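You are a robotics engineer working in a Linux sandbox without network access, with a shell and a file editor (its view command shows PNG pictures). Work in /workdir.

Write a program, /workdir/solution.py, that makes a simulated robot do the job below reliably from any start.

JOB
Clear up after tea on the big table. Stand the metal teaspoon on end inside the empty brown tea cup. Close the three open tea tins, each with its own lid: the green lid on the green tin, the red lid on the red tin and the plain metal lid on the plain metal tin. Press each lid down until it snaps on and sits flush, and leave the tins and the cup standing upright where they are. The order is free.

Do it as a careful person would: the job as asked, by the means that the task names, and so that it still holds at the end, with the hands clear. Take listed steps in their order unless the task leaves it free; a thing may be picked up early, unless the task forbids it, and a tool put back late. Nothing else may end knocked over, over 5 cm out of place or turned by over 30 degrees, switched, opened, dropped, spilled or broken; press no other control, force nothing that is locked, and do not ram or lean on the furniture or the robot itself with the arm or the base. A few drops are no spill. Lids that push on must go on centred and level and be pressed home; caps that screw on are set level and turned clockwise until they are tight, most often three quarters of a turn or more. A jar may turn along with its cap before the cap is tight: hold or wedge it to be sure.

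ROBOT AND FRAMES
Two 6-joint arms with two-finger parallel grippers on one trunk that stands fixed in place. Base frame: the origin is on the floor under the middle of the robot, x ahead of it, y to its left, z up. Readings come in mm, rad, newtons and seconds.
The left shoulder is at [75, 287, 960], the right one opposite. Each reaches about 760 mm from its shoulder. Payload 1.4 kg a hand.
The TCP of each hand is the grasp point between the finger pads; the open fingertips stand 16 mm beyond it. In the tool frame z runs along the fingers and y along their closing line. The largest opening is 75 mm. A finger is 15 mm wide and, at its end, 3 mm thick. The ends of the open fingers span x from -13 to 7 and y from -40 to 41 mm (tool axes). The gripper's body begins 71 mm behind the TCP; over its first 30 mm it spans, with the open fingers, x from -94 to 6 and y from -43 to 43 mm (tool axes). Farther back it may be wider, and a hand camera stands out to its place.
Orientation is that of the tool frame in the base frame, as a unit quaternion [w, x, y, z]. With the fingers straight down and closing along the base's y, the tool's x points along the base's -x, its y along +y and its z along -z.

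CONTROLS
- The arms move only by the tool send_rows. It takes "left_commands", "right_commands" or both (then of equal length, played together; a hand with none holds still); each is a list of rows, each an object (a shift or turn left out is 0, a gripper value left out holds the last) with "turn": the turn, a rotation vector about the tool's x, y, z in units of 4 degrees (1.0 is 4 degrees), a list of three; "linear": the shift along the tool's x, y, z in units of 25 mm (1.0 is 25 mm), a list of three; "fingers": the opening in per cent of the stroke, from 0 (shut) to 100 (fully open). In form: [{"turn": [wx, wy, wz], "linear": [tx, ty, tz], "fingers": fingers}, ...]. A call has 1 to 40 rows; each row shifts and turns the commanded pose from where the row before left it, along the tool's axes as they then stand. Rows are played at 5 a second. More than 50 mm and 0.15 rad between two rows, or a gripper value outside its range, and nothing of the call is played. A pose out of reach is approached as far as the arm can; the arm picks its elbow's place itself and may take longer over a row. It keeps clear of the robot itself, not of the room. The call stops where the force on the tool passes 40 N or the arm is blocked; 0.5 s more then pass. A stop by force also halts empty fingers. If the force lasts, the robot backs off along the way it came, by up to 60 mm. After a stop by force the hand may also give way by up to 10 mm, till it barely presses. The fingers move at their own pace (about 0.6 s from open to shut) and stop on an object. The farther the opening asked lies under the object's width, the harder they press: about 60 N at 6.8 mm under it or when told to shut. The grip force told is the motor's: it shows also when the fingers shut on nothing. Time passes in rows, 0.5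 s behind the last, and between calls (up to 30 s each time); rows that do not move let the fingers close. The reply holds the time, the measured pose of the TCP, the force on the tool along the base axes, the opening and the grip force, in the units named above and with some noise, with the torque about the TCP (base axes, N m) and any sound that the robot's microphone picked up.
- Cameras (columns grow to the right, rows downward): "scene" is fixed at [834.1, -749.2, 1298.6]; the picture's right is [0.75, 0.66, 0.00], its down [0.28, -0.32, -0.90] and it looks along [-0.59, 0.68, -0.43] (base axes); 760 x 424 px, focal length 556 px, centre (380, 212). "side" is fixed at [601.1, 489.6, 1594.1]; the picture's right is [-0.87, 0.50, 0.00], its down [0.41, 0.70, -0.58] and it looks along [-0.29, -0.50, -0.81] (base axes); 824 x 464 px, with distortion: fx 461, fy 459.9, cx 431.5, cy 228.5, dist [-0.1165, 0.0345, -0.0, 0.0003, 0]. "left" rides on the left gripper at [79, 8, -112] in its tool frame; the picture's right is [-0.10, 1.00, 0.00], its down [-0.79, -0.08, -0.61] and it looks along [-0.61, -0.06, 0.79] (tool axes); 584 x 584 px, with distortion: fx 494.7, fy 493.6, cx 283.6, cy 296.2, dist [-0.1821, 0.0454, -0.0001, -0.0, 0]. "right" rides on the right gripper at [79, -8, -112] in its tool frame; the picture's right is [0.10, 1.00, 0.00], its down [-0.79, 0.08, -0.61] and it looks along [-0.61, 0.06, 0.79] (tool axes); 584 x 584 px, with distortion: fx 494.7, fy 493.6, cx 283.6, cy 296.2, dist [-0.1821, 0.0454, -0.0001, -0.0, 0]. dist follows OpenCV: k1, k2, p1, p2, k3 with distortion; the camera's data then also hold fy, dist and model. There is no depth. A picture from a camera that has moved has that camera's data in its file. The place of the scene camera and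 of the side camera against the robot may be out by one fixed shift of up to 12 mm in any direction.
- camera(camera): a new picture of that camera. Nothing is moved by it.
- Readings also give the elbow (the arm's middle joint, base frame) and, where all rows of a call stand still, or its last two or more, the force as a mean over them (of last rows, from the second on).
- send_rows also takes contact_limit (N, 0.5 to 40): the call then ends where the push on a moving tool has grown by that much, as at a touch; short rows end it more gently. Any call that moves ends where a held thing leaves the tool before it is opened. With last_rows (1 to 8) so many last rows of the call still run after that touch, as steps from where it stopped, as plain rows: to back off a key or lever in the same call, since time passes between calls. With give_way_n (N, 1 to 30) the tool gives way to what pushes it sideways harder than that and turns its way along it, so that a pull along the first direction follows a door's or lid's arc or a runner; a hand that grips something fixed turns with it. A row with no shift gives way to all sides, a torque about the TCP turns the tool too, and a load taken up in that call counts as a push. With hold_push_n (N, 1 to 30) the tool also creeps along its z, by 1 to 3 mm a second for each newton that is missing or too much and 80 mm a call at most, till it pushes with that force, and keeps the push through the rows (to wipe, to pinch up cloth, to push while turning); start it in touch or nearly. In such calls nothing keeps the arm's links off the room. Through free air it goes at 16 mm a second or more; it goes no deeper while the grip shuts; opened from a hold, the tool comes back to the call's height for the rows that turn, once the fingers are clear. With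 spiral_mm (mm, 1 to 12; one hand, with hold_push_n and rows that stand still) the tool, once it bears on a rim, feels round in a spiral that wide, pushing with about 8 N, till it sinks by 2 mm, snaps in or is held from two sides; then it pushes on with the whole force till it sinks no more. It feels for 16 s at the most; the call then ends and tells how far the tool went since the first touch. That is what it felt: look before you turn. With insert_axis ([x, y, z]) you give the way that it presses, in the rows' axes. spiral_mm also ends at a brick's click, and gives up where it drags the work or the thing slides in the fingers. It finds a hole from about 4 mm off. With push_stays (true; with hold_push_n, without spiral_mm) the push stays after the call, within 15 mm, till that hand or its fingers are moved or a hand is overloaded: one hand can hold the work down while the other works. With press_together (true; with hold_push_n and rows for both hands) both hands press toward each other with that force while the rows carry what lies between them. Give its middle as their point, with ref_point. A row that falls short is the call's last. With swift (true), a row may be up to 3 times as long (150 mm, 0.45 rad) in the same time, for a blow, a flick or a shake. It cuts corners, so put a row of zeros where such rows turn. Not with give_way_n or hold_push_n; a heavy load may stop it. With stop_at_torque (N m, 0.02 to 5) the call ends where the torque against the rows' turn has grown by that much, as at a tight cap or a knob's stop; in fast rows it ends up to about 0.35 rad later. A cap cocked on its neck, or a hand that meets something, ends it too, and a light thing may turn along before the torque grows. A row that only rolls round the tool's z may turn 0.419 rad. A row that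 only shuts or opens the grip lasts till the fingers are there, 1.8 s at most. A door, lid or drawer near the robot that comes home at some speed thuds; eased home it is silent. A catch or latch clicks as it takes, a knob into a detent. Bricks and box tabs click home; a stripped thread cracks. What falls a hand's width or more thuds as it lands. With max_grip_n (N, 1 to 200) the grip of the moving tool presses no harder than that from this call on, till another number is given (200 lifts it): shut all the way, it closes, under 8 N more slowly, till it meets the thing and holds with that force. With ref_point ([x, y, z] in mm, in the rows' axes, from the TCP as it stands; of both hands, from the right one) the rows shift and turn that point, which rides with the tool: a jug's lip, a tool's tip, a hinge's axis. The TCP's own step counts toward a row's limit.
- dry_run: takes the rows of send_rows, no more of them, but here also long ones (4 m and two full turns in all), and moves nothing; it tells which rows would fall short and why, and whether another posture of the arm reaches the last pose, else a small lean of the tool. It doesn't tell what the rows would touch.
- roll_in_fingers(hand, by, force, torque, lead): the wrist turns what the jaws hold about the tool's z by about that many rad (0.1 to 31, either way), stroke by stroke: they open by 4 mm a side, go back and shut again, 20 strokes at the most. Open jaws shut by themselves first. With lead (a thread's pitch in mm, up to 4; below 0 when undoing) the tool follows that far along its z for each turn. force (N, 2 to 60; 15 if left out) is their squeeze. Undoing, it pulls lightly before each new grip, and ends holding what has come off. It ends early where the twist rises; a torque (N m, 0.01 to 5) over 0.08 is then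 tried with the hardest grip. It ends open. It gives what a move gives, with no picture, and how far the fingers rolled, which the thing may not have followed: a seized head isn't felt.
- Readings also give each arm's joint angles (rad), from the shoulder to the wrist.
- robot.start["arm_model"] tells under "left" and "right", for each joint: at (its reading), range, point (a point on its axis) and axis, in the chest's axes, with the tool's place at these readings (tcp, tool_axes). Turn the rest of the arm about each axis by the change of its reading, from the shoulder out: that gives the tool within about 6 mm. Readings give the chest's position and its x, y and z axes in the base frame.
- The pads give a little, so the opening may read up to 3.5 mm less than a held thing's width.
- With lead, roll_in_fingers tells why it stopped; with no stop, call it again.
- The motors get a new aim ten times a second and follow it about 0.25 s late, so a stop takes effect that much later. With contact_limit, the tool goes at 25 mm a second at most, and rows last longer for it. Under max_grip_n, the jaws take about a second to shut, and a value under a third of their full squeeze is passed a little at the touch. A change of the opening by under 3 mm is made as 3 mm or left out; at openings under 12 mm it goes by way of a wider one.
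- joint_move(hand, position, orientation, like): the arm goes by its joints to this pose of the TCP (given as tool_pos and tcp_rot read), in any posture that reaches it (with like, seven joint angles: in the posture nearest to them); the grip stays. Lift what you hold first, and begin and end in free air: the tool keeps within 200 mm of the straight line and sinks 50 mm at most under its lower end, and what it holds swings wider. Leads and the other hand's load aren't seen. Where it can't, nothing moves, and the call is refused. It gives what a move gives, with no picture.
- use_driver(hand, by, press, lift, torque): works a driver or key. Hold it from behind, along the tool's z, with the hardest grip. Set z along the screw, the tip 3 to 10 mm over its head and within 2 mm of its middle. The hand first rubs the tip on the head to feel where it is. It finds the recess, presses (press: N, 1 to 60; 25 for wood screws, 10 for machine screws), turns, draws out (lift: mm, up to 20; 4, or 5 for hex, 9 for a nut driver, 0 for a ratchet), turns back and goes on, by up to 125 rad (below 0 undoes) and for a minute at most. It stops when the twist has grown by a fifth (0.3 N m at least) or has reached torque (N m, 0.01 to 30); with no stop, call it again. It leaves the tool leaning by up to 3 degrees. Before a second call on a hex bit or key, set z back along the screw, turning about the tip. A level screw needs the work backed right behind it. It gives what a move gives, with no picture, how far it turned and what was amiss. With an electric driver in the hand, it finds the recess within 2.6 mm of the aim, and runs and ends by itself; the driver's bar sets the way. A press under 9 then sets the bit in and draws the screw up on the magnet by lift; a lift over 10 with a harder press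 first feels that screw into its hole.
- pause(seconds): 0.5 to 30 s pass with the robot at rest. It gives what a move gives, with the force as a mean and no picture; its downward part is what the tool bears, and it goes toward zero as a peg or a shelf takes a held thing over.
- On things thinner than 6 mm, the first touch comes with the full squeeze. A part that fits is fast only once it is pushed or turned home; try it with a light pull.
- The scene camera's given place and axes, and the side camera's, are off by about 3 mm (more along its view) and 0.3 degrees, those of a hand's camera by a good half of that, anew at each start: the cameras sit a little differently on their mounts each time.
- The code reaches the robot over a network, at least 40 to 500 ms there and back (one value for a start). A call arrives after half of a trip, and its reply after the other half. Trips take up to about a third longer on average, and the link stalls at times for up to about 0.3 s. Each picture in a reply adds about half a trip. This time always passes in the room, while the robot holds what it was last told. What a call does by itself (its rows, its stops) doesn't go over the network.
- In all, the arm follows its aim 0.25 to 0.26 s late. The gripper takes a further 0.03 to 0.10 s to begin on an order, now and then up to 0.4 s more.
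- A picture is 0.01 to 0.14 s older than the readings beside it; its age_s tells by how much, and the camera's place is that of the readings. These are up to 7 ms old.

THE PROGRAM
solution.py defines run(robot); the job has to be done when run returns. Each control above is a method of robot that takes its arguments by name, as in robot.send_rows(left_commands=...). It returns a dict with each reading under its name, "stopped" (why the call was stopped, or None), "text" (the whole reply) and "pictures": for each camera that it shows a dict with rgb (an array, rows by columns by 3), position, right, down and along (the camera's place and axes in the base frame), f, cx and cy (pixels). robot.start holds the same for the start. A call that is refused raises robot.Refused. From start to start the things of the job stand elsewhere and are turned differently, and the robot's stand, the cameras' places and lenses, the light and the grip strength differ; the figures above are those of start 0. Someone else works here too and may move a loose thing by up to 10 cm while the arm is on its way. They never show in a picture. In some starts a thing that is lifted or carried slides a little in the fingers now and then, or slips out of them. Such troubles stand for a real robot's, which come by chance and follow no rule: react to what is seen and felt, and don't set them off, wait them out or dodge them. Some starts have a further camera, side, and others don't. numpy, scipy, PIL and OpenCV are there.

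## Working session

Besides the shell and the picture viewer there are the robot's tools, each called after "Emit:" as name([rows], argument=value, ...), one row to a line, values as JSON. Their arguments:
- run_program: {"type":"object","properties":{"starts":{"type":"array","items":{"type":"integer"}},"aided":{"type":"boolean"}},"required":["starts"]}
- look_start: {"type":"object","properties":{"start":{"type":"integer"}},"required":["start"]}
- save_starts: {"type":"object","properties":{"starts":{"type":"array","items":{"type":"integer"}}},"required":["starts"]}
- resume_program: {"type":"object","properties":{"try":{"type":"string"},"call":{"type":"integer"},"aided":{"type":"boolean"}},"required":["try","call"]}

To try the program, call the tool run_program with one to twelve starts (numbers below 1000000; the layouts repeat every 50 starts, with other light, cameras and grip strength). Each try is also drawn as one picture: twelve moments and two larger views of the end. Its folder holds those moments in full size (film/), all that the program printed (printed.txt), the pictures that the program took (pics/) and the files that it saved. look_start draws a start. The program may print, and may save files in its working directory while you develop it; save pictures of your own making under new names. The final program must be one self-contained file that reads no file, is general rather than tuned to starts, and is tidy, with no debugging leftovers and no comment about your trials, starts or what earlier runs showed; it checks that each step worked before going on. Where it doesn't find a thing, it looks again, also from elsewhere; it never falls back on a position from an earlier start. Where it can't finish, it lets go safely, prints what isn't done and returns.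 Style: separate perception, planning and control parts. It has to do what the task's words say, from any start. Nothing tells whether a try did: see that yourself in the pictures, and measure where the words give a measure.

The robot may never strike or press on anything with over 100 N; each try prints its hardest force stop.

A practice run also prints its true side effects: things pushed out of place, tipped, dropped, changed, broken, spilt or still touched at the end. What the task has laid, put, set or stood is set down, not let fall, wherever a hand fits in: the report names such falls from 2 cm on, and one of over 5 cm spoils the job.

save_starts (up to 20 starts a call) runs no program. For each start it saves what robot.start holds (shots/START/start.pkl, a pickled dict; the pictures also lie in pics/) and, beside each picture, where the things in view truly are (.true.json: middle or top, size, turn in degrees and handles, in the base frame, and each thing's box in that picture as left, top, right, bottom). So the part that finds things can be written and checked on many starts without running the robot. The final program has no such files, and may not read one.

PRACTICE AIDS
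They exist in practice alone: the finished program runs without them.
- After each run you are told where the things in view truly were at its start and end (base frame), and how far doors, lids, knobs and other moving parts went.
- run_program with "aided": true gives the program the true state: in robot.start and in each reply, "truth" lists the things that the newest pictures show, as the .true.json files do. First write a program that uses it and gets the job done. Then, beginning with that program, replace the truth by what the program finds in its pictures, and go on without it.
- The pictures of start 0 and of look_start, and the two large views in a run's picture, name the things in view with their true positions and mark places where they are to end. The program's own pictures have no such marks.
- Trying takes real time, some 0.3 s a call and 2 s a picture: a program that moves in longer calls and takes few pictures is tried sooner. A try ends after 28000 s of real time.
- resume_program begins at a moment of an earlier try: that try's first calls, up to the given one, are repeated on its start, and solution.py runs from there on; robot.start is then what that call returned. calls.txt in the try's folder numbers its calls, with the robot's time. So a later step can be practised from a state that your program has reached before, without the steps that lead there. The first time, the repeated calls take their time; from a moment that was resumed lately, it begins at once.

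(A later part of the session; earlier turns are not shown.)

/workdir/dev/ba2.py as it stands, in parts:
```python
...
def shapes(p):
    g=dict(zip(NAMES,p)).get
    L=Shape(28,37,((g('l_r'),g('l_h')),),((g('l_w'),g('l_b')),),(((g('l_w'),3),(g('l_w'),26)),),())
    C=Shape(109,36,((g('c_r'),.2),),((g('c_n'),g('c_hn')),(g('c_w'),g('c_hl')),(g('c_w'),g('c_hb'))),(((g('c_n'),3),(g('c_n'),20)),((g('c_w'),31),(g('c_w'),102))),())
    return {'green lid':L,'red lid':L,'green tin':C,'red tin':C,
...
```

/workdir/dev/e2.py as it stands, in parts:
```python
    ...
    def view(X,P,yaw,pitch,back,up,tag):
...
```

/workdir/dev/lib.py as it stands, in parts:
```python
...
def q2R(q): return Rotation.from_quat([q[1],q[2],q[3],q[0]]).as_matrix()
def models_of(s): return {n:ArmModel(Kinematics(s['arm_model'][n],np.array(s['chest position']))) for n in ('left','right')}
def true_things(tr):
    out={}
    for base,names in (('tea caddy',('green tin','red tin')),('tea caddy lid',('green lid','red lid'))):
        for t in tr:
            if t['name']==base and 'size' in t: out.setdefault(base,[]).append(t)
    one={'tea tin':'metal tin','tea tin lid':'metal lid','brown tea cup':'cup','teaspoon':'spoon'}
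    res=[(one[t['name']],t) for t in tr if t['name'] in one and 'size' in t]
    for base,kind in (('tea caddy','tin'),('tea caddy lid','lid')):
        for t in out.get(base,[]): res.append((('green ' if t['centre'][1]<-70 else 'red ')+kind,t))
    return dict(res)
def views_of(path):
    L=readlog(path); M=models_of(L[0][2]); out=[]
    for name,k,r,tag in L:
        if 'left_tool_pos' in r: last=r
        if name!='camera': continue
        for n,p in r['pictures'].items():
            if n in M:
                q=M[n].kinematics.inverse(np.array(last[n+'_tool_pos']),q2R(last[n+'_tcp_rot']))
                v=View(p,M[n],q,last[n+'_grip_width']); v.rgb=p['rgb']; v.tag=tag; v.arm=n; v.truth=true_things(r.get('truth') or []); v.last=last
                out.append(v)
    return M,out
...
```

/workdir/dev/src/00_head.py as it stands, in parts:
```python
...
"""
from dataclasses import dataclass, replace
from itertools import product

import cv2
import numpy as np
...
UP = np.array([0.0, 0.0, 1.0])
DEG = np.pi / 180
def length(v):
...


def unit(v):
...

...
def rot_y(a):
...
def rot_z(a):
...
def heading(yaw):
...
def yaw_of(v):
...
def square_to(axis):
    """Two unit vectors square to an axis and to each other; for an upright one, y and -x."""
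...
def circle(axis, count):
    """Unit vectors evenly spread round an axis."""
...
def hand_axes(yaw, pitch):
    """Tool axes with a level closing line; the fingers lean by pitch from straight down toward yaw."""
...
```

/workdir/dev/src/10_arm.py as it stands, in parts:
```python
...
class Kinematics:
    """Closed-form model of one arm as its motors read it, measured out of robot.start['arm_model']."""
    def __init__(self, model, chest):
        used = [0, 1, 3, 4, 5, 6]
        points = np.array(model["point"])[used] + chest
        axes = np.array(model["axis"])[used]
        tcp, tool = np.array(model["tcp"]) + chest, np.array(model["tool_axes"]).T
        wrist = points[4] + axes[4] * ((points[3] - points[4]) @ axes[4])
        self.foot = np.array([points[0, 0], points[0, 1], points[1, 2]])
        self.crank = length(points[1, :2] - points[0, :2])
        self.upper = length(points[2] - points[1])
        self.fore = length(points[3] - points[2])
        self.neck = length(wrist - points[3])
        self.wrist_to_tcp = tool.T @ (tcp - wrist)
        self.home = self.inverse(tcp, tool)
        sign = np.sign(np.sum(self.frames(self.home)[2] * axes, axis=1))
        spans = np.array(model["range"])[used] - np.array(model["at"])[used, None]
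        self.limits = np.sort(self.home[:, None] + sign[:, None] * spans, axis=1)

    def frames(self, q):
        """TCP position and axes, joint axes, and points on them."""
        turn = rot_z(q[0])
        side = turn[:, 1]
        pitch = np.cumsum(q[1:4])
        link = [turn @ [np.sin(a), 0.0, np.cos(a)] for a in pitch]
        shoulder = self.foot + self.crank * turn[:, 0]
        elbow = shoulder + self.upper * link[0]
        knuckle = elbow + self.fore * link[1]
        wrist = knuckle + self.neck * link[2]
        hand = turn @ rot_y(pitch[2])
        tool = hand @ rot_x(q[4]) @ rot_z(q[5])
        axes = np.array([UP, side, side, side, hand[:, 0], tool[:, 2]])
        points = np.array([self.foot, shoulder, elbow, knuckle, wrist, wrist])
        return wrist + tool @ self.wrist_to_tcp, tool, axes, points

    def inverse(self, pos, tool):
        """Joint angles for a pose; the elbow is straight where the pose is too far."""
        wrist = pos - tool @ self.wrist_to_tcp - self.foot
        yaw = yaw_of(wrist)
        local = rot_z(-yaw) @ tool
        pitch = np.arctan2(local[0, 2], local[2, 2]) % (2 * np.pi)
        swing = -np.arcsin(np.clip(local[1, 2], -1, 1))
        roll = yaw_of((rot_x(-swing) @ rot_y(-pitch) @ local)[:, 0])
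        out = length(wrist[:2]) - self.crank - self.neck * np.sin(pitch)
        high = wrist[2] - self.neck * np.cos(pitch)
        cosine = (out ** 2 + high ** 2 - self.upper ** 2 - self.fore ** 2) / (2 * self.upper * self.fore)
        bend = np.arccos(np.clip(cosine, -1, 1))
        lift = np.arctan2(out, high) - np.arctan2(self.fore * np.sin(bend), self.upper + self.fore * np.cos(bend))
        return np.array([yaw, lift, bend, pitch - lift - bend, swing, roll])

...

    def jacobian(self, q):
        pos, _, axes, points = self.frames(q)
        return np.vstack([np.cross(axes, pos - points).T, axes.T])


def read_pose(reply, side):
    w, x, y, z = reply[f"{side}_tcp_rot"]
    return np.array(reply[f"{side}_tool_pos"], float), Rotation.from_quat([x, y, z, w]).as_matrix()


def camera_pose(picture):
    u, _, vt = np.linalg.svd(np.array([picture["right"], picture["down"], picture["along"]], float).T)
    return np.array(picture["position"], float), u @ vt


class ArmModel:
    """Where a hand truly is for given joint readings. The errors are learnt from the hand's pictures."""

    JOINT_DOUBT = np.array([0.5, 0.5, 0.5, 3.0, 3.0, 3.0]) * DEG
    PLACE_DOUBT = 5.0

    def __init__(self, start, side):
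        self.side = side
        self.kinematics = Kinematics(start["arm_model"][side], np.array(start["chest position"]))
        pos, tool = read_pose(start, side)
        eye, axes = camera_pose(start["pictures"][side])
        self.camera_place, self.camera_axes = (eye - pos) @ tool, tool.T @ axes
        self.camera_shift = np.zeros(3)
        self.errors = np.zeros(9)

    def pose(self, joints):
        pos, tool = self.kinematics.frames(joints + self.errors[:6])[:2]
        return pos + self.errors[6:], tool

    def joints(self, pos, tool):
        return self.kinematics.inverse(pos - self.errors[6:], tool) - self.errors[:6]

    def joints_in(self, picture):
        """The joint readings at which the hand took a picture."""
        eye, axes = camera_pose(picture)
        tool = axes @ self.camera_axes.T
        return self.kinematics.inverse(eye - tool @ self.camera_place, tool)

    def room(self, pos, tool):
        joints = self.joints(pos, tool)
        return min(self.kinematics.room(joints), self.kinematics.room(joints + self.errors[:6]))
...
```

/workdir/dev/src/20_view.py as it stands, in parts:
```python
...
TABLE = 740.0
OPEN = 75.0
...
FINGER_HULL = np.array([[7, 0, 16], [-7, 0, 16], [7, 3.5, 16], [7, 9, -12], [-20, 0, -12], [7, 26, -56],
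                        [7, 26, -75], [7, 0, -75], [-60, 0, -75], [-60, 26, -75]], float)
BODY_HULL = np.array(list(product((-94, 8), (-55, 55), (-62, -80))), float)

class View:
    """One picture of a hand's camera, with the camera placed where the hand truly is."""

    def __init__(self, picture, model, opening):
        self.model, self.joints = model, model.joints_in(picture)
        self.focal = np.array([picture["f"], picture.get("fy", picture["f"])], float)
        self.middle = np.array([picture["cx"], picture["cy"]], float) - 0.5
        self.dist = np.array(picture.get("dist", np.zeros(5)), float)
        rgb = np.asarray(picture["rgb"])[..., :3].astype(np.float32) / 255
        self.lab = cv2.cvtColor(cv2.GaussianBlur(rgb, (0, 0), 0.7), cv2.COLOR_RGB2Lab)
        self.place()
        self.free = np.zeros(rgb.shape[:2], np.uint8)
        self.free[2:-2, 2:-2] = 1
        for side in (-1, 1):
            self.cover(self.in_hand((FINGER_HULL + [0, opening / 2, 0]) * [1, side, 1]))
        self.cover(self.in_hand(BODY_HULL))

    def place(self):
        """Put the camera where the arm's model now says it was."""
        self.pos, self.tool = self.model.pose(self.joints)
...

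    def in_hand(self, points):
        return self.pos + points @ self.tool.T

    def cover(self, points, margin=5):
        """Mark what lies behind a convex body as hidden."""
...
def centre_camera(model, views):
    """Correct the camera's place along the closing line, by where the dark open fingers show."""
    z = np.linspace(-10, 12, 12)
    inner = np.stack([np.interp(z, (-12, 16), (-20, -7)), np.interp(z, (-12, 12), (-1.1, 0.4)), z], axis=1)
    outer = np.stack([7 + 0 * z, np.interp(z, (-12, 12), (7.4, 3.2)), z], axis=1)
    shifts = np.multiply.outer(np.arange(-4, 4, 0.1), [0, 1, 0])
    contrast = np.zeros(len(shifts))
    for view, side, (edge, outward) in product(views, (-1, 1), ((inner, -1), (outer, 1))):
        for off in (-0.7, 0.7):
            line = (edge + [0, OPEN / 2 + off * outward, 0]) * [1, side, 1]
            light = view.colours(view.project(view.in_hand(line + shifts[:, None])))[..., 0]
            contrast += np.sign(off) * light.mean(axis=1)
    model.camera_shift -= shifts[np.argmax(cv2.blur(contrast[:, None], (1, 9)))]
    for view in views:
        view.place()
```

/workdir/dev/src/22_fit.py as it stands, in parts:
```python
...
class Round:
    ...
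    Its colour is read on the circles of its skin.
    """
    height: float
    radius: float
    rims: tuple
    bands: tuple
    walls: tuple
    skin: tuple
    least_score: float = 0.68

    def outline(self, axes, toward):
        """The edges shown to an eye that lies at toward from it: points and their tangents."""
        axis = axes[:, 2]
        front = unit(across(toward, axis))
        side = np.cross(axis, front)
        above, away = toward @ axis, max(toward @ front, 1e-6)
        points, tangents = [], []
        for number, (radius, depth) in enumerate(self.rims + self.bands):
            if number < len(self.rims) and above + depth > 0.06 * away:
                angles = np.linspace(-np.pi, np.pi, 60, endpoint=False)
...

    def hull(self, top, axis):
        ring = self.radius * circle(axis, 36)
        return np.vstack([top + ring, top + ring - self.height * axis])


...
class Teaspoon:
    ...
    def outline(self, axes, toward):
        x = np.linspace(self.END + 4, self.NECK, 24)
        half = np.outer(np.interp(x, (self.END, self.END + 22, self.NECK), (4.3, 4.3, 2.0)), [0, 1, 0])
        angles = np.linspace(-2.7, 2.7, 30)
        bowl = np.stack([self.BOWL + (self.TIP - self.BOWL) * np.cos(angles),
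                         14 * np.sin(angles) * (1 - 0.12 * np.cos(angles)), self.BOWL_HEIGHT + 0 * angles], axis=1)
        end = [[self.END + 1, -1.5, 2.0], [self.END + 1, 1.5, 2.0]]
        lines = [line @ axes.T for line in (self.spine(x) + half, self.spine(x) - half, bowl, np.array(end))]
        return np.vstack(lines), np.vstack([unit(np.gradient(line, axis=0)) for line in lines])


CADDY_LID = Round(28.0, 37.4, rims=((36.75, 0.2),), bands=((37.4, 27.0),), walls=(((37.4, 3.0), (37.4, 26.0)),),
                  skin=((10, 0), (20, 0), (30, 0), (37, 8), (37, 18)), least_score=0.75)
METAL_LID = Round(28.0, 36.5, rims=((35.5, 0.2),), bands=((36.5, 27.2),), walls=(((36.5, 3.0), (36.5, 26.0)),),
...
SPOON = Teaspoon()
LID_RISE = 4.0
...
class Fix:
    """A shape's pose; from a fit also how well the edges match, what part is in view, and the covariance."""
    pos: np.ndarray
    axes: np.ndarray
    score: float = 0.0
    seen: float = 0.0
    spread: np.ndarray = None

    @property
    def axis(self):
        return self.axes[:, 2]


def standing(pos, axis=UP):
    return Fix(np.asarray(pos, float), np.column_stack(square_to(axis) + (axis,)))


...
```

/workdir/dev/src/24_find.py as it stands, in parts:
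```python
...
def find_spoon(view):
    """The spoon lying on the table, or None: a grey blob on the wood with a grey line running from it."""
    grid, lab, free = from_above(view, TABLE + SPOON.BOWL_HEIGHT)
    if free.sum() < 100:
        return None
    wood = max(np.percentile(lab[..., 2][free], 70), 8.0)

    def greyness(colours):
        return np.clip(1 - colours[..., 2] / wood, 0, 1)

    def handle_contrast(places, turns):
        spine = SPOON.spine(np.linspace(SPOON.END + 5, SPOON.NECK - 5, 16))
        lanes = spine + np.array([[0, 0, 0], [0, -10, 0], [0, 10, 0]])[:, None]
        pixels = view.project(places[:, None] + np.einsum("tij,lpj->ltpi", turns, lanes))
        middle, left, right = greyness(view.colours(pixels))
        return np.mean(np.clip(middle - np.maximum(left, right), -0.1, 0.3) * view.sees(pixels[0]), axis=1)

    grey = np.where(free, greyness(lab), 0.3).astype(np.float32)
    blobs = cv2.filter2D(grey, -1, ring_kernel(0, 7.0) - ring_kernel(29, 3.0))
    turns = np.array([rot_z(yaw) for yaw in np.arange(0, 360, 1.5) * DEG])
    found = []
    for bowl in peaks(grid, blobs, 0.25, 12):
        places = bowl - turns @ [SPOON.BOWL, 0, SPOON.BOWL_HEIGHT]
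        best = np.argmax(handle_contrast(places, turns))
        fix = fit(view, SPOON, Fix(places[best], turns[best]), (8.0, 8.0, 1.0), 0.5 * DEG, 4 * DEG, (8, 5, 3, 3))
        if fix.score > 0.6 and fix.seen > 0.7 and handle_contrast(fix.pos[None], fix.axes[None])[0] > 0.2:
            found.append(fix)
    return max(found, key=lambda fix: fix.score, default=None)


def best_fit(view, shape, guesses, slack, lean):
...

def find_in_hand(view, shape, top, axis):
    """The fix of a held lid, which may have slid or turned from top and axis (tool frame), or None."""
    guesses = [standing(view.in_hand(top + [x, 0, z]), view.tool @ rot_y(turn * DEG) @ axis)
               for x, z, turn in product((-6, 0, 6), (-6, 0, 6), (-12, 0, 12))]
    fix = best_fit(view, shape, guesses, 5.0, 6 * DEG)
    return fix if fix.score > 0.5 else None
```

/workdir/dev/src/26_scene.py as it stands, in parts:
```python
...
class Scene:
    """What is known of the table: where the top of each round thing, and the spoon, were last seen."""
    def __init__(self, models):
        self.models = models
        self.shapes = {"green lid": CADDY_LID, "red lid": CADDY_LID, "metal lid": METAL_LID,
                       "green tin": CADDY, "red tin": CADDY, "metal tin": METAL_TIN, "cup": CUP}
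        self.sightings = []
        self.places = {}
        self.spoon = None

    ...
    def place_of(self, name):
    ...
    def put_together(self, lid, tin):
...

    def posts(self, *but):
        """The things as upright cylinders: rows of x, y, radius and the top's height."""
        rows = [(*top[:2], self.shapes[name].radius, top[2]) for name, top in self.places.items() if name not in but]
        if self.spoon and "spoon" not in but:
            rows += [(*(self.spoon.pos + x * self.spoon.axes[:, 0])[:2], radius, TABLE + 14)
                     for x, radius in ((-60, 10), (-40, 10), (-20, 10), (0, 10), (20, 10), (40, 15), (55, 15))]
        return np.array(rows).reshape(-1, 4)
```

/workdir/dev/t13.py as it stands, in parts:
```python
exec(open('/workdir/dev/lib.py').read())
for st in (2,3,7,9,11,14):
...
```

```bash
cd /workdir; python - <<'E'
p='/workdir/dev/src/00_head.py'; s=open(p).read()
s=s.replace("from dataclasses import dataclass, replace\nfrom itertools import product\n","from dataclasses import dataclass\nfrom itertools import combinations, product\nfrom typing import NamedTuple\n")
s+='''class Pose(NamedTuple):
    pos: np.ndarray
    axes: np.ndarray

    def apply(self, points):
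        return self.pos + points @ self.axes.T

    def shifted(self, by):
        return Pose(self.pos + by, self.axes)

    def then(self, inner):
        """Where a pose lies that is given in this one's frame."""
        return Pose(self.apply(inner.pos), self.axes @ inner.axes)

    def inverse(self):
        return Pose(-self.pos @ self.axes, self.axes.T)


'''
open(p,'w').write(s)
p='/workdir/dev/src/10_arm.py'; s=open(p).read()
a=s.index('def read_pose')
s=s[:a]+'''def read_pose(reply, side):
    w, x, y, z = reply[f"{side}_tcp_rot"]
    return Pose(np.array(reply[f"{side}_tool_pos"], float), Rotation.from_quat([x, y, z, w]).as_matrix())


def camera_pose(picture):
    u, _, vt = np.linalg.svd(np.array([picture["right"], picture["down"], picture["along"]], float).T)
    return Pose(np.array(picture["position"], float), u @ vt)


class ArmModel:
    """Where a hand truly is for given joint readings. The errors are learnt from the hand's pictures."""

    JOINT_DOUBT = np.array([0.5, 0.5, 0.5, 3.0, 3.0, 3.0]) * DEG
    PLACE_DOUBT = 5.0

    def __init__(self, start, side):
        self.side = side
        self.kinematics = Kinematics(start["arm_model"][side], np.array(start["chest position"]))
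        self.mount = read_pose(start, side).inverse().then(camera_pose(start["pictures"][side]))
        self.mount_error = np.zeros(3)
        self.errors = np.zeros(9)

    def pose(self, joints):
        return self.kinematics.pose(joints + self.errors[:6]).shifted(self.errors[6:])

    def joints(self, pose):
        return self.kinematics.inverse(pose.shifted(-self.errors[6:])) - self.errors[:6]

    def joints_in(self, picture):
        """The joint readings at which the hand took a picture."""
        return self.kinematics.inverse(camera_pose(picture).then(self.mount.inverse()))

    def room(self, pose):
        joints = self.joints(pose)
        return min(self.kinematics.room(joints), self.kinematics.room(joints + self.errors[:6]))

    def bearing(self, place):
        """The yaw of a place as seen from the arm's foot."""
        return yaw_of(place - self.kinematics.foot)

    def strain(self):
        """The errors as multiples of what is to be expected of them."""
        home = self.kinematics.home
        shift = self.pose(home).pos - self.kinematics.pose(home).pos
        return np.r_[self.errors[:6] / self.JOINT_DOUBT, shift / self.PLACE_DOUBT]


'''
s=s.replace("self.home = self.inverse(tcp, tool)","self.home = self.inverse(Pose(tcp, tool))").replace("self.frames(self.home)[2]","self.frames(self.home)[1]")
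s=s.replace('"""TCP position and axes, joint axes, and points on them."""','"""The pose of the TCP, the joints\' axes, and points on them."""')
s=s.replace("        return wrist + tool @ self.wrist_to_tcp, tool, axes, points\n","        return Pose(wrist + tool @ self.wrist_to_tcp, tool), axes, points\n\n    def pose(self, q):\n        return self.frames(q)[0]\n")
s=s.replace("def inverse(self, pos, tool):","def inverse(self, pose):").replace("wrist = pos - tool @ self.wrist_to_tcp - self.foot","wrist = pose.apply(-self.wrist_to_tcp) - self.foot").replace("local = rot_z(-yaw) @ tool","local = rot_z(-yaw) @ pose.axes")
s=s.replace('''    def jacobian(self, q):
        pos, _, axes, points = self.frames(q)
        return np.vstack([np.cross(axes, pos - points).T, axes.T])
''','''    def levers(self, q):
        """How the TCP moves with each joint, one row a joint."""
        pose, axes, points = self.frames(q)
        return np.cross(axes, pose.pos - points)
''')
open(p,'w').write(s)
p='/workdir/dev/src/20_view.py'; s=open(p).read()
s=s.replace('''        self.pos, self.tool = self.model.pose(self.joints)
        self.eye = self.in_hand(self.model.camera_place + self.model.camera_shift)
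        self.axes = self.tool @ self.model.camera_axes

    def in_hand(self, points):
        return self.pos + points @ self.tool.T
''','''        self.hand = self.model.pose(self.joints)
        self.eye, self.axes = self.hand.then(self.model.mount.shifted(self.model.mount_error))
''').replace("self.in_hand(","self.hand.apply(").replace("view.in_hand(","view.hand.apply(").replace("model.camera_shift -=","model.mount_error -=")
s=s.replace('''        for side in (-1, 1):
            self.cover(self.hand.apply((FINGER_HULL + [0, opening / 2, 0]) * [1, side, 1]))
        self.cover(self.hand.apply(BODY_HULL))
''','''        for hull in finger_hulls(opening) + [BODY_HULL]:
            self.cover(self.hand.apply(hull))
''').replace('''

class View:''','''

def finger_hulls(opening):
    return [(FINGER_HULL + [0, opening / 2, 0]) * [1, side, 1] for side in (-1, 1)]


class View:''')
open(p,'w').write(s)
p='/workdir/dev/src/24_find.py'; s=open(p).read()
a=s.index('def find_in_hand')
s=s[:a]+'''def find_in_hand(view, shape, held):
    """The pose in the tool frame of a held lid, which may have slid or turned from held, or None."""
    guesses = [view.hand.then(Pose(held.pos + [x, 0, z], rot_y(turn * DEG) @ held.axes))
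               for x, z, turn in product((-6, 0, 6), (-6, 0, 6), (-12, 0, 12))]
    fix = best_fit(view, shape, guesses, 5.0, 6 * DEG)
    return view.hand.inverse().then(fix) if fix.score > 0.5 else None


'''
s=s.replace("Fix(places[best], turns[best])","Pose(places[best], turns[best])")
open(p,'w').write(s)
p='/workdir/dev/src/22_fit.py'; s=open(p).read()
s=s.replace('''"""A shape's pose; from a fit also how well the edges match, what part is in view, and the covariance."""''','''"""A fitted pose: how well the edges match, what part of them is in view, and the covariance."""''')
s=s.replace("    score: float = 0.0\n    seen: float = 0.0\n    spread: np.ndarray = None\n","    score: float\n    seen: float\n    spread: np.ndarray\n")
s=s.replace("return Fix(np.asarray(pos, float), np.column_stack(square_to(axis) + (axis,)))","return Pose(pos, np.column_stack(square_to(axis) + (axis,)))")
s=s.replace('''    def hull(self, top, axis):
        ring = self.radius * circle(axis, 36)
        return np.vstack([top + ring, top + ring - self.height * axis])
''','''    def hull(self):
        ring = self.radius * circle(UP, 24)
        return np.vstack([ring, ring - self.height * UP])
''').replace('''        return np.vstack(lines), np.vstack([unit(np.gradient(line, axis=0)) for line in lines])
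''','''        return np.vstack(lines), np.vstack([unit(np.gradient(line, axis=0)) for line in lines])

    def hull(self):
        return self.outline(np.eye(3), UP)[0][::3]
''')
open(p,'w').write(s)
E
cat > dev/src/30_plan.py <<'E'
# ============================================================ planning

CLEAR_HEIGHT = TABLE + 165.0
NO_LOAD = np.zeros((0, 3))
GRIP_DEPTH = 5.0
SPOON_OPENING = 32.0
CUP_DEPTH = 69.0
CAMERA_HULL = np.array(list(product((-24, 24), (-24, 24), (2, -28))), float)
WRIST_HULL = np.array(list(product((-80, 0), (-36, 36), (-100, -200))), float)


def wire(corners):
    """Points on all the lines between the corners of a convex body."""
    return np.vstack([np.linspace(a, b, 2 + int(length(b - a) / 20)) for a, b in combinations(corners, 2)])


class Planner:
    """Chooses poses that one arm reaches and in which its hand keeps clear of the things on the table."""

    def __init__(self, model, scene):
        self.model, self.scene = model, scene
        camera = model.mount.apply(CAMERA_HULL)
        stalk = np.vstack([camera[camera[:, 2] < model.mount.pos[2]], [[0, -20, -110], [0, 20, -110]]])
        body = np.vstack([wire(hull) for hull in (BODY_HULL - [0, 0, 9], WRIST_HULL, camera, stalk)])
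        self.hands = {opening: np.unique(np.vstack([body] + [wire(hull) for hull in finger_hulls(opening)]).round(), axis=0)
                      for opening in (OPEN, SPOON_OPENING)}

    def hover(self, pose, load=NO_LOAD):
        """A pose above the given one, drawn in if need be, with hand and load over everything on the table."""
        lowest = pose.apply(np.vstack([self.hands[OPEN], load]))[:, 2].min()
        above = pose.shifted(max(CLEAR_HEIGHT - lowest, 0.0) * UP)
        inward = -heading(self.model.bearing(pose.pos))
        choices = (above.shifted(back * inward) for back in range(0, 150, 20))
        return next((choice for choice in choices if self.model.room(choice) > 0.03), above)

    def viewpoint(self, point, yaw, height=345.0):
        """A reachable pose with the camera that high over the table and the point in its clear field, or None."""
        for pitch in np.arange(10, 45, 8) * DEG:
            axes = hand_axes(yaw, pitch)
            sight = axes @ rot_y(-20 * DEG) @ UP
            eye = point + sight * (TABLE + height - point[2]) / sight[2]
            pose = Pose(eye - axes @ self.model.mount.pos, axes)
            if self.model.room(pose) > 0.1:
                return pose
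        return None

    def merit(self, way, target, opening=OPEN, load=NO_LOAD):
        """How good it is to come down from above and go through the poses of way; -inf if out of reach.

        It counts the gap to other things and to the table, the joints' room, and how far the hand
        juts out behind the target, where things stand that are not known.
        """
        room = min(self.model.room(pose) for pose in way)
        if room < 0.03:
            return -np.inf
        above = self.hover(way[0], load)
        if self.model.room(above) < 0.03:
            return -np.inf
        way = [Pose(pos, above.axes) for pos in np.linspace(above.pos, way[0].pos, 4)[1:-1]] + list(way)
        hand = self.hands[opening]
        points = np.vstack([pose.apply(np.vstack([hand, load])) for pose in way])
        bulk = np.vstack([pose.apply(hand[hand[:, 2] < -35]) for pose in way])
        gap = min(gap_to(self.scene.posts(target), points), gap_to(self.scene.posts(), bulk), bulk[:, 2].min() - TABLE)
        low = points[points[:, 2] < TABLE + 200]
        jut = np.max(low[:, 0], initial=0.0) - max(self.scene.place_of(target)[0] + 45, self.scene.back())
        return min(gap, 10 + 0.5 * (gap - 10), 18) + 30 * min(room, 0.2) - 0.3 * max(jut, 0.0) - 6

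    def approach(self, name, load=NO_LOAD, pitch=None):
        """The best (merit, yaw, pitch) for taking the lid of that name, or for setting one on that tin."""
        top = self.scene.places[name] + (LID_RISE * UP if name.endswith("tin") else 0)
        bearing = self.model.bearing(top)
        options = []
        for turn in np.arange(-100, 101, 10) * DEG:
            way = lid_way(top, bearing + turn, pitch)
            merit = self.merit(way[::2] if len(load) else way, name, load=load)
            options.append((merit - 7 * abs(turn) - 0.02 * (length(top - self.model.kinematics.foot) - 450), bearing + turn))
        return max(options)

    def plan_lid(self, lid, tin):
        options = []
        for pitch in np.array([30, 35, 25, 40, 20]) * DEG:
            taking, yaw = self.approach(lid, pitch=pitch)
            setting, _ = self.approach(tin, lid_in_hand(pitch).apply(self.scene.shapes[lid].hull()), pitch)
            merit = min(taking, setting) + 0.3 * max(taking, setting) - 0.3 * abs(pitch / DEG - 30)
            options.append(LidPlan(merit, self.model.side, yaw, pitch))
        return max(options)

    def spoon_grips(self, spoon):
        """The (merit, grip) of all the ways to take the spoon where it lies."""
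        grips = (SpoonGrip(*choice) for choice in product((1, -1), np.arange(-24, 41, 8) * DEG, (-28.0, -42.0)))
        rated = ((self.merit([grip.hand_for(spoon)], "spoon", SPOON_OPENING), grip) for grip in grips)
        return [(merit, grip) for merit, grip in rated if merit > -np.inf]

    def into_cup(self, grip):
        """The best (merit, yaw, lean) for standing the spoon in the cup from that grip."""
        rim = self.scene.places["cup"]
        load = grip.held().apply(SPOON.hull())
        options = []
        for yaw, lean in product(np.arange(0, 360, 15) * DEG, np.array([12, 20, 26]) * DEG):
            hand = grip.hand_for(spoon_in_cup(rim, yaw, lean))
            merit = self.merit([hand.shifted((CUP_DEPTH + 15) * UP), hand], "cup", SPOON_OPENING, load)
            options.append((merit - 0.15 * abs(lean / DEG - 20) - 2 * abs(self.model.joints(hand)[5]), yaw, lean))
        return max(options)


class LidPlan(NamedTuple):
    merit: float
    side: str
    yaw: float
    pitch: float


class SpoonGrip(NamedTuple):
    """A grip on the handle at along; the hand faces the bowl (1) or the handle's end (-1) and leans by pitch."""
    facing: int
    pitch: float
    along: float

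    def held(self):
        """The spoon's pose in the tool frame, if the fingertips were on the table as they shut."""
        reach_down = 16 * np.cos(self.pitch) + 7 * abs(np.sin(self.pitch))
        pos = np.array([self.along - self.facing * 11 * np.sin(self.pitch), 0.0, reach_down + 0.5])
        return Pose(pos, hand_axes(0.0 if self.facing > 0 else np.pi, self.pitch)).inverse()

    def hand_for(self, spoon):
        return Pose(spoon.pos, spoon.axes).then(self.held().inverse())


def gap_to(posts, points):
    """The least distance from points to upright cylinders; below zero inside."""
    out = length(points[:, None, :2] - posts[:, :2]) - posts[:, 2]
    over = points[:, None, 2] - posts[:, 3]
    return np.min(np.where((out > 0) & (over > 0), np.hypot(out, over), np.maximum(out, over)), initial=np.inf)


def lid_way(top, yaw, pitch):
    """Hand poses at a lid with its top there: to look at it, just behind it, and round it."""
    grasp = Pose(top - GRIP_DEPTH * UP, hand_axes(yaw, pitch))
    behind = grasp.shifted(-35 * heading(yaw))
    return behind.shifted(48 * UP), behind, grasp


def lid_in_hand(pitch):
    return lid_way(np.zeros(3), 0.0, pitch)[2].inverse().then(standing(np.zeros(3)))


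def spoon_in_cup(rim, yaw, lean):
    """The spoon with its bowl on the cup's bottom and its handle leaning away from yaw, just off the rim."""
    axes = rot_z(yaw) @ rot_y(np.pi / 2 - lean)
    tip = rim - CUP_DEPTH * UP + max(CUP_DEPTH * np.tan(lean) - 19, 0.0) * heading(yaw)
    return Pose(tip - axes @ [SPOON.TIP, 0, SPOON.BOWL_HEIGHT], axes)


E
python - <<'E'
p='/workdir/dev/src/26_scene.py'; s=open(p).read()
s=s.replace('''    def posts(self, *but):''','''    def back(self):
        """How far out the table is taken to hold nothing but the things of the job."""
        return np.median([top[0] for name, top in self.places.items() if not name.endswith("lid")])

    def posts(self, *but):''')
open(p,'w').write(s)
p='/workdir/dev/lib.py'; s=open(p).read()
s=s.replace("ArmModel(Kinematics(s['arm_model'][n],np.array(s['chest position'])))","ArmModel(s,n)")
s=s.replace("                q=M[n].kinematics.inverse(np.array(last[n+'_tool_pos']),q2R(last[n+'_tcp_rot']))\n","").replace("View(p,M[n],q,","View(p,M[n],").replace('camera_shift','mount_error')
s+="SHAPES=Scene([]).shapes\n"
open(p,'w').write(s)
E
cat > dev/t14.py <<'E'
exec(open('/workdir/dev/lib.py').read())
from truth import load
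for i in range(30):
    s,T=load(i); M=models_of(s); sc=Scene(list(M.values()))
    def th(n): return sorted([t for t in T if t['name']==n and 'size' in t],key=lambda t:t['centre'][1])
    try:
        D={'green lid':th('tea caddy lid')[0],'red lid':th('tea caddy lid')[1],'green tin':th('tea caddy')[0],'red tin':th('tea caddy')[1],'metal lid':th('tea tin lid')[0],'metal tin':th('tea tin')[0],'cup':th('brown tea cup')[0]}; sp=th('teaspoon')[0]
    except IndexError: print(i,'incomplete'); continue
    for n,t in D.items(): sc.places[n]=np.r_[t['centre'][:2],TABLE+sc.shapes[n].height]
    sc.spoon=Fix(np.r_[sp['centre'][:2],TABLE],rot_z(sp['yaw']*DEG),1,1,None)
    P={n:Planner(M[n],sc) for n in M}; o=[]; t0=time.time()
    for c in ('green','red','metal'):
        p=max(pl.plan_lid(c+' lid',c+' tin') for pl in P.values())
        o.append(f"{p.side[0]}{p.merit:5.1f} y{(p.yaw-M[p.side].bearing(sc.places[c+' lid']))/DEG:4.0f} p{p.pitch/DEG:.0f}")
        sc.put_together(c+' lid',c+' tin')
    t1=time.time(); best=[]
    for n,pl in P.items():
        for m,g in sorted(pl.spoon_grips(sc.spoon),reverse=True)[:10]:
            c=pl.into_cup(g); best.append((min(m,c[0]),n[0],round(m,1),round(c[0],1),g.facing,round(g.pitch/DEG),g.along,round(c[1]/DEG),round(c[2]/DEG)))
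    b=max(best)
    print(i,' | '.join(o),'| spoon',sp['yaw'],' '.join(str(x) for x in b[1:]),f'{t1-t0:.1f} {time.time()-t1:.1f}')
print(len(P['left'].hands[OPEN]))
E
python dev/t14.py
```

```text
0 r 22.9 y   0 p30 | l 21.9 y   0 p30 | r 22.3 y   0 p30 | spoon 91.0 l 9.1 11.2 -1 16 -42.0 225 26 3.5 0.4
1 r 22.8 y   0 p30 | l 21.8 y   0 p30 | r 21.8 y   0 p30 | spoon -177.0 l 11.5 15.3 -1 8 -28.0 135 26 2.4 0.6
2 r 24.8 y   0 p30 | l 21.1 y  20 p30 | r 23.3 y   0 p30 | spoon -63.0 r 18.0 18.0 -1 0 -42.0 240 20 2.8 1.1
3 r 23.3 y   0 p30 | l 20.2 y  20 p30 | r 23.2 y   0 p30 | spoon 178.0 r 2.4 1.6 -1 16 -28.0 240 26 2.5 0.9
4 r 23.0 y   0 p30 | l 22.8 y   0 p30 | r 22.3 y   0 p30 | spoon -6.0 l 14.4 13.7 1 32 -28.0 105 12 2.6 0.6
5 r 24.6 y   0 p30 | l 22.2 y -10 p30 | r 24.1 y   0 p30 | spoon -116.0 l 18.0 14.7 1 16 -42.0 255 20 3.4 1.0
6 r 22.8 y   0 p30 | l 22.4 y   0 p30 | r 19.3 y   0 p30 | spoon -74.0 r 18.0 17.5 -1 8 -42.0 240 20 2.8 1.2
7 r 22.7 y   0 p30 | l 21.9 y   0 p35 | r 20.9 y   0 p30 | spoon -159.0 l 14.3 16.0 -1 8 -28.0 195 26 2.6 0.6
8 r 23.1 y   0 p30 | l 23.0 y   0 p30 | r 18.7 y  30 p30 | spoon 84.0 l 18.0 17.3 -1 8 -42.0 210 20 2.8 0.6
9 r 24.3 y   0 p30 | l 23.7 y   0 p30 | r 20.8 y   0 p30 | spoon -69.0 r 18.0 17.0 -1 8 -42.0 240 20 3.3 1.1
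10 r 24.4 y   0 p30 | l 20.7 y   0 p30 | r 22.2 y   0 p30 | spoon -130.0 r 4.5 1.6 -1 16 -28.0 240 26 3.1 0.8
11 r 21.9 y   0 p30 | l 20.6 y   0 p30 | r 21.7 y   0 p30 | spoon 179.0 r -6.6 0.7 -1 16 -28.0 225 26 2.3 0.7
12 r 21.4 y   0 p30 | l  8.9 y  40 p35 | r 20.9 y   0 p30 | spoon -166.0 l 2.2 16.1 -1 8 -28.0 180 26 2.4 0.6
13 r 22.4 y   0 p30 | l 22.0 y   0 p30 | r 21.8 y   0 p30 | spoon -5.0 l 18.0 14.6 1 16 -42.0 105 20 2.6 0.7
14 r 21.2 y   0 p30 | l 22.9 y   0 p30 | r 21.7 y -10 p30 | spoon 14.0 l 18.0 14.5 1 24 -28.0 120 20 2.8 0.6
15 r 22.8 y   0 p30 | l 22.6 y   0 p30 | r 21.0 y   0 p30 | spoon -36.0 l 18.0 14.5 1 16 -42.0 105 20 2.7 0.7
16 r 21.5 y   0 p30 | l 20.8 y   0 p30 | r 20.7 y   0 p30 | spoon 178.0 l 2.8 11.3 -1 16 -42.0 225 26 2.4 0.5
17 r 23.2 y   0 p30 | l 22.0 y   0 p30 | r 22.4 y   0 p30 | spoon 111.0 l -0.9 1.2 -1 16 -28.0 225 26 2.8 0.6
18 r 23.4 y   0 p30 | l 22.4 y   0 p30 | r 22.0 y   0 p30 | spoon 4.0 l 18.0 14.1 1 16 -42.0 105 20 2.7 0.7
19 r 21.8 y   0 p30 | l 17.1 y -40 p30 | r 20.9 y   0 p30 | spoon 91.0 l 15.7 15.4 -1 8 -28.0 135 26 2.2 0.5
20 r 23.1 y   0 p30 | l 21.8 y   0 p30 | r 21.9 y   0 p30 | spoon -97.0 l 10.6 8.9 1 8 -28.0 105 26 3.1 0.6
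21 r 23.3 y   0 p30 | l 22.6 y   0 p30 | r 21.7 y   0 p30 | spoon -126.0 r 2.7 15.4 -1 8 -28.0 240 26 2.9 0.8
22 r 24.0 y   0 p30 | l 23.9 y   0 p30 | r 23.1 y   0 p30 | spoon 119.0 l -7.0 -6.1 -1 24 -42.0 120 26 3.4 0.6
23 r 23.1 y   0 p30 | l 13.2 y   0 p35 | r 16.9 y   0 p30 | spoon 113.0 l 2.9 15.4 -1 8 -28.0 135 26 2.8 0.9
24 r 22.8 y   0 p30 | l 23.2 y   0 p30 | r 21.5 y   0 p30 | spoon 21.0 l 18.0 14.6 1 16 -42.0 105 20 3.6 0.7
25 r 22.8 y   0 p30 | l 18.2 y   0 p30 | r 22.6 y   0 p30 | spoon 115.0 l -11.4 -5.3 -1 24 -42.0 135 26 3.1 0.7
26 r 23.0 y   0 p30 | l 21.4 y   0 p30 | r 22.5 y   0 p30 | spoon 21.0 l 18.0 14.5 1 16 -42.0 255 20 2.9 0.6
27 r 22.5 y   0 p30 | l 21.9 y   0 p30 | r 22.4 y   0 p30 | spoon -58.0 l 18.0 14.5 1 16 -42.0 255 20 2.9 0.8
28 r 23.6 y   0 p30 | l 20.9 y  10 p30 | r 23.0 y   0 p30 | spoon -176.0 r 5.9 15.9 -1 8 -28.0 240 26 2.8 1.0
29 r 23.0 y   0 p30 | l 21.8 y   0 p30 | r 23.0 y   0 p30 | spoon -164.0 r -7.3 -5.2 -1 24 -42.0 240 26 3.3 1.1
652
```

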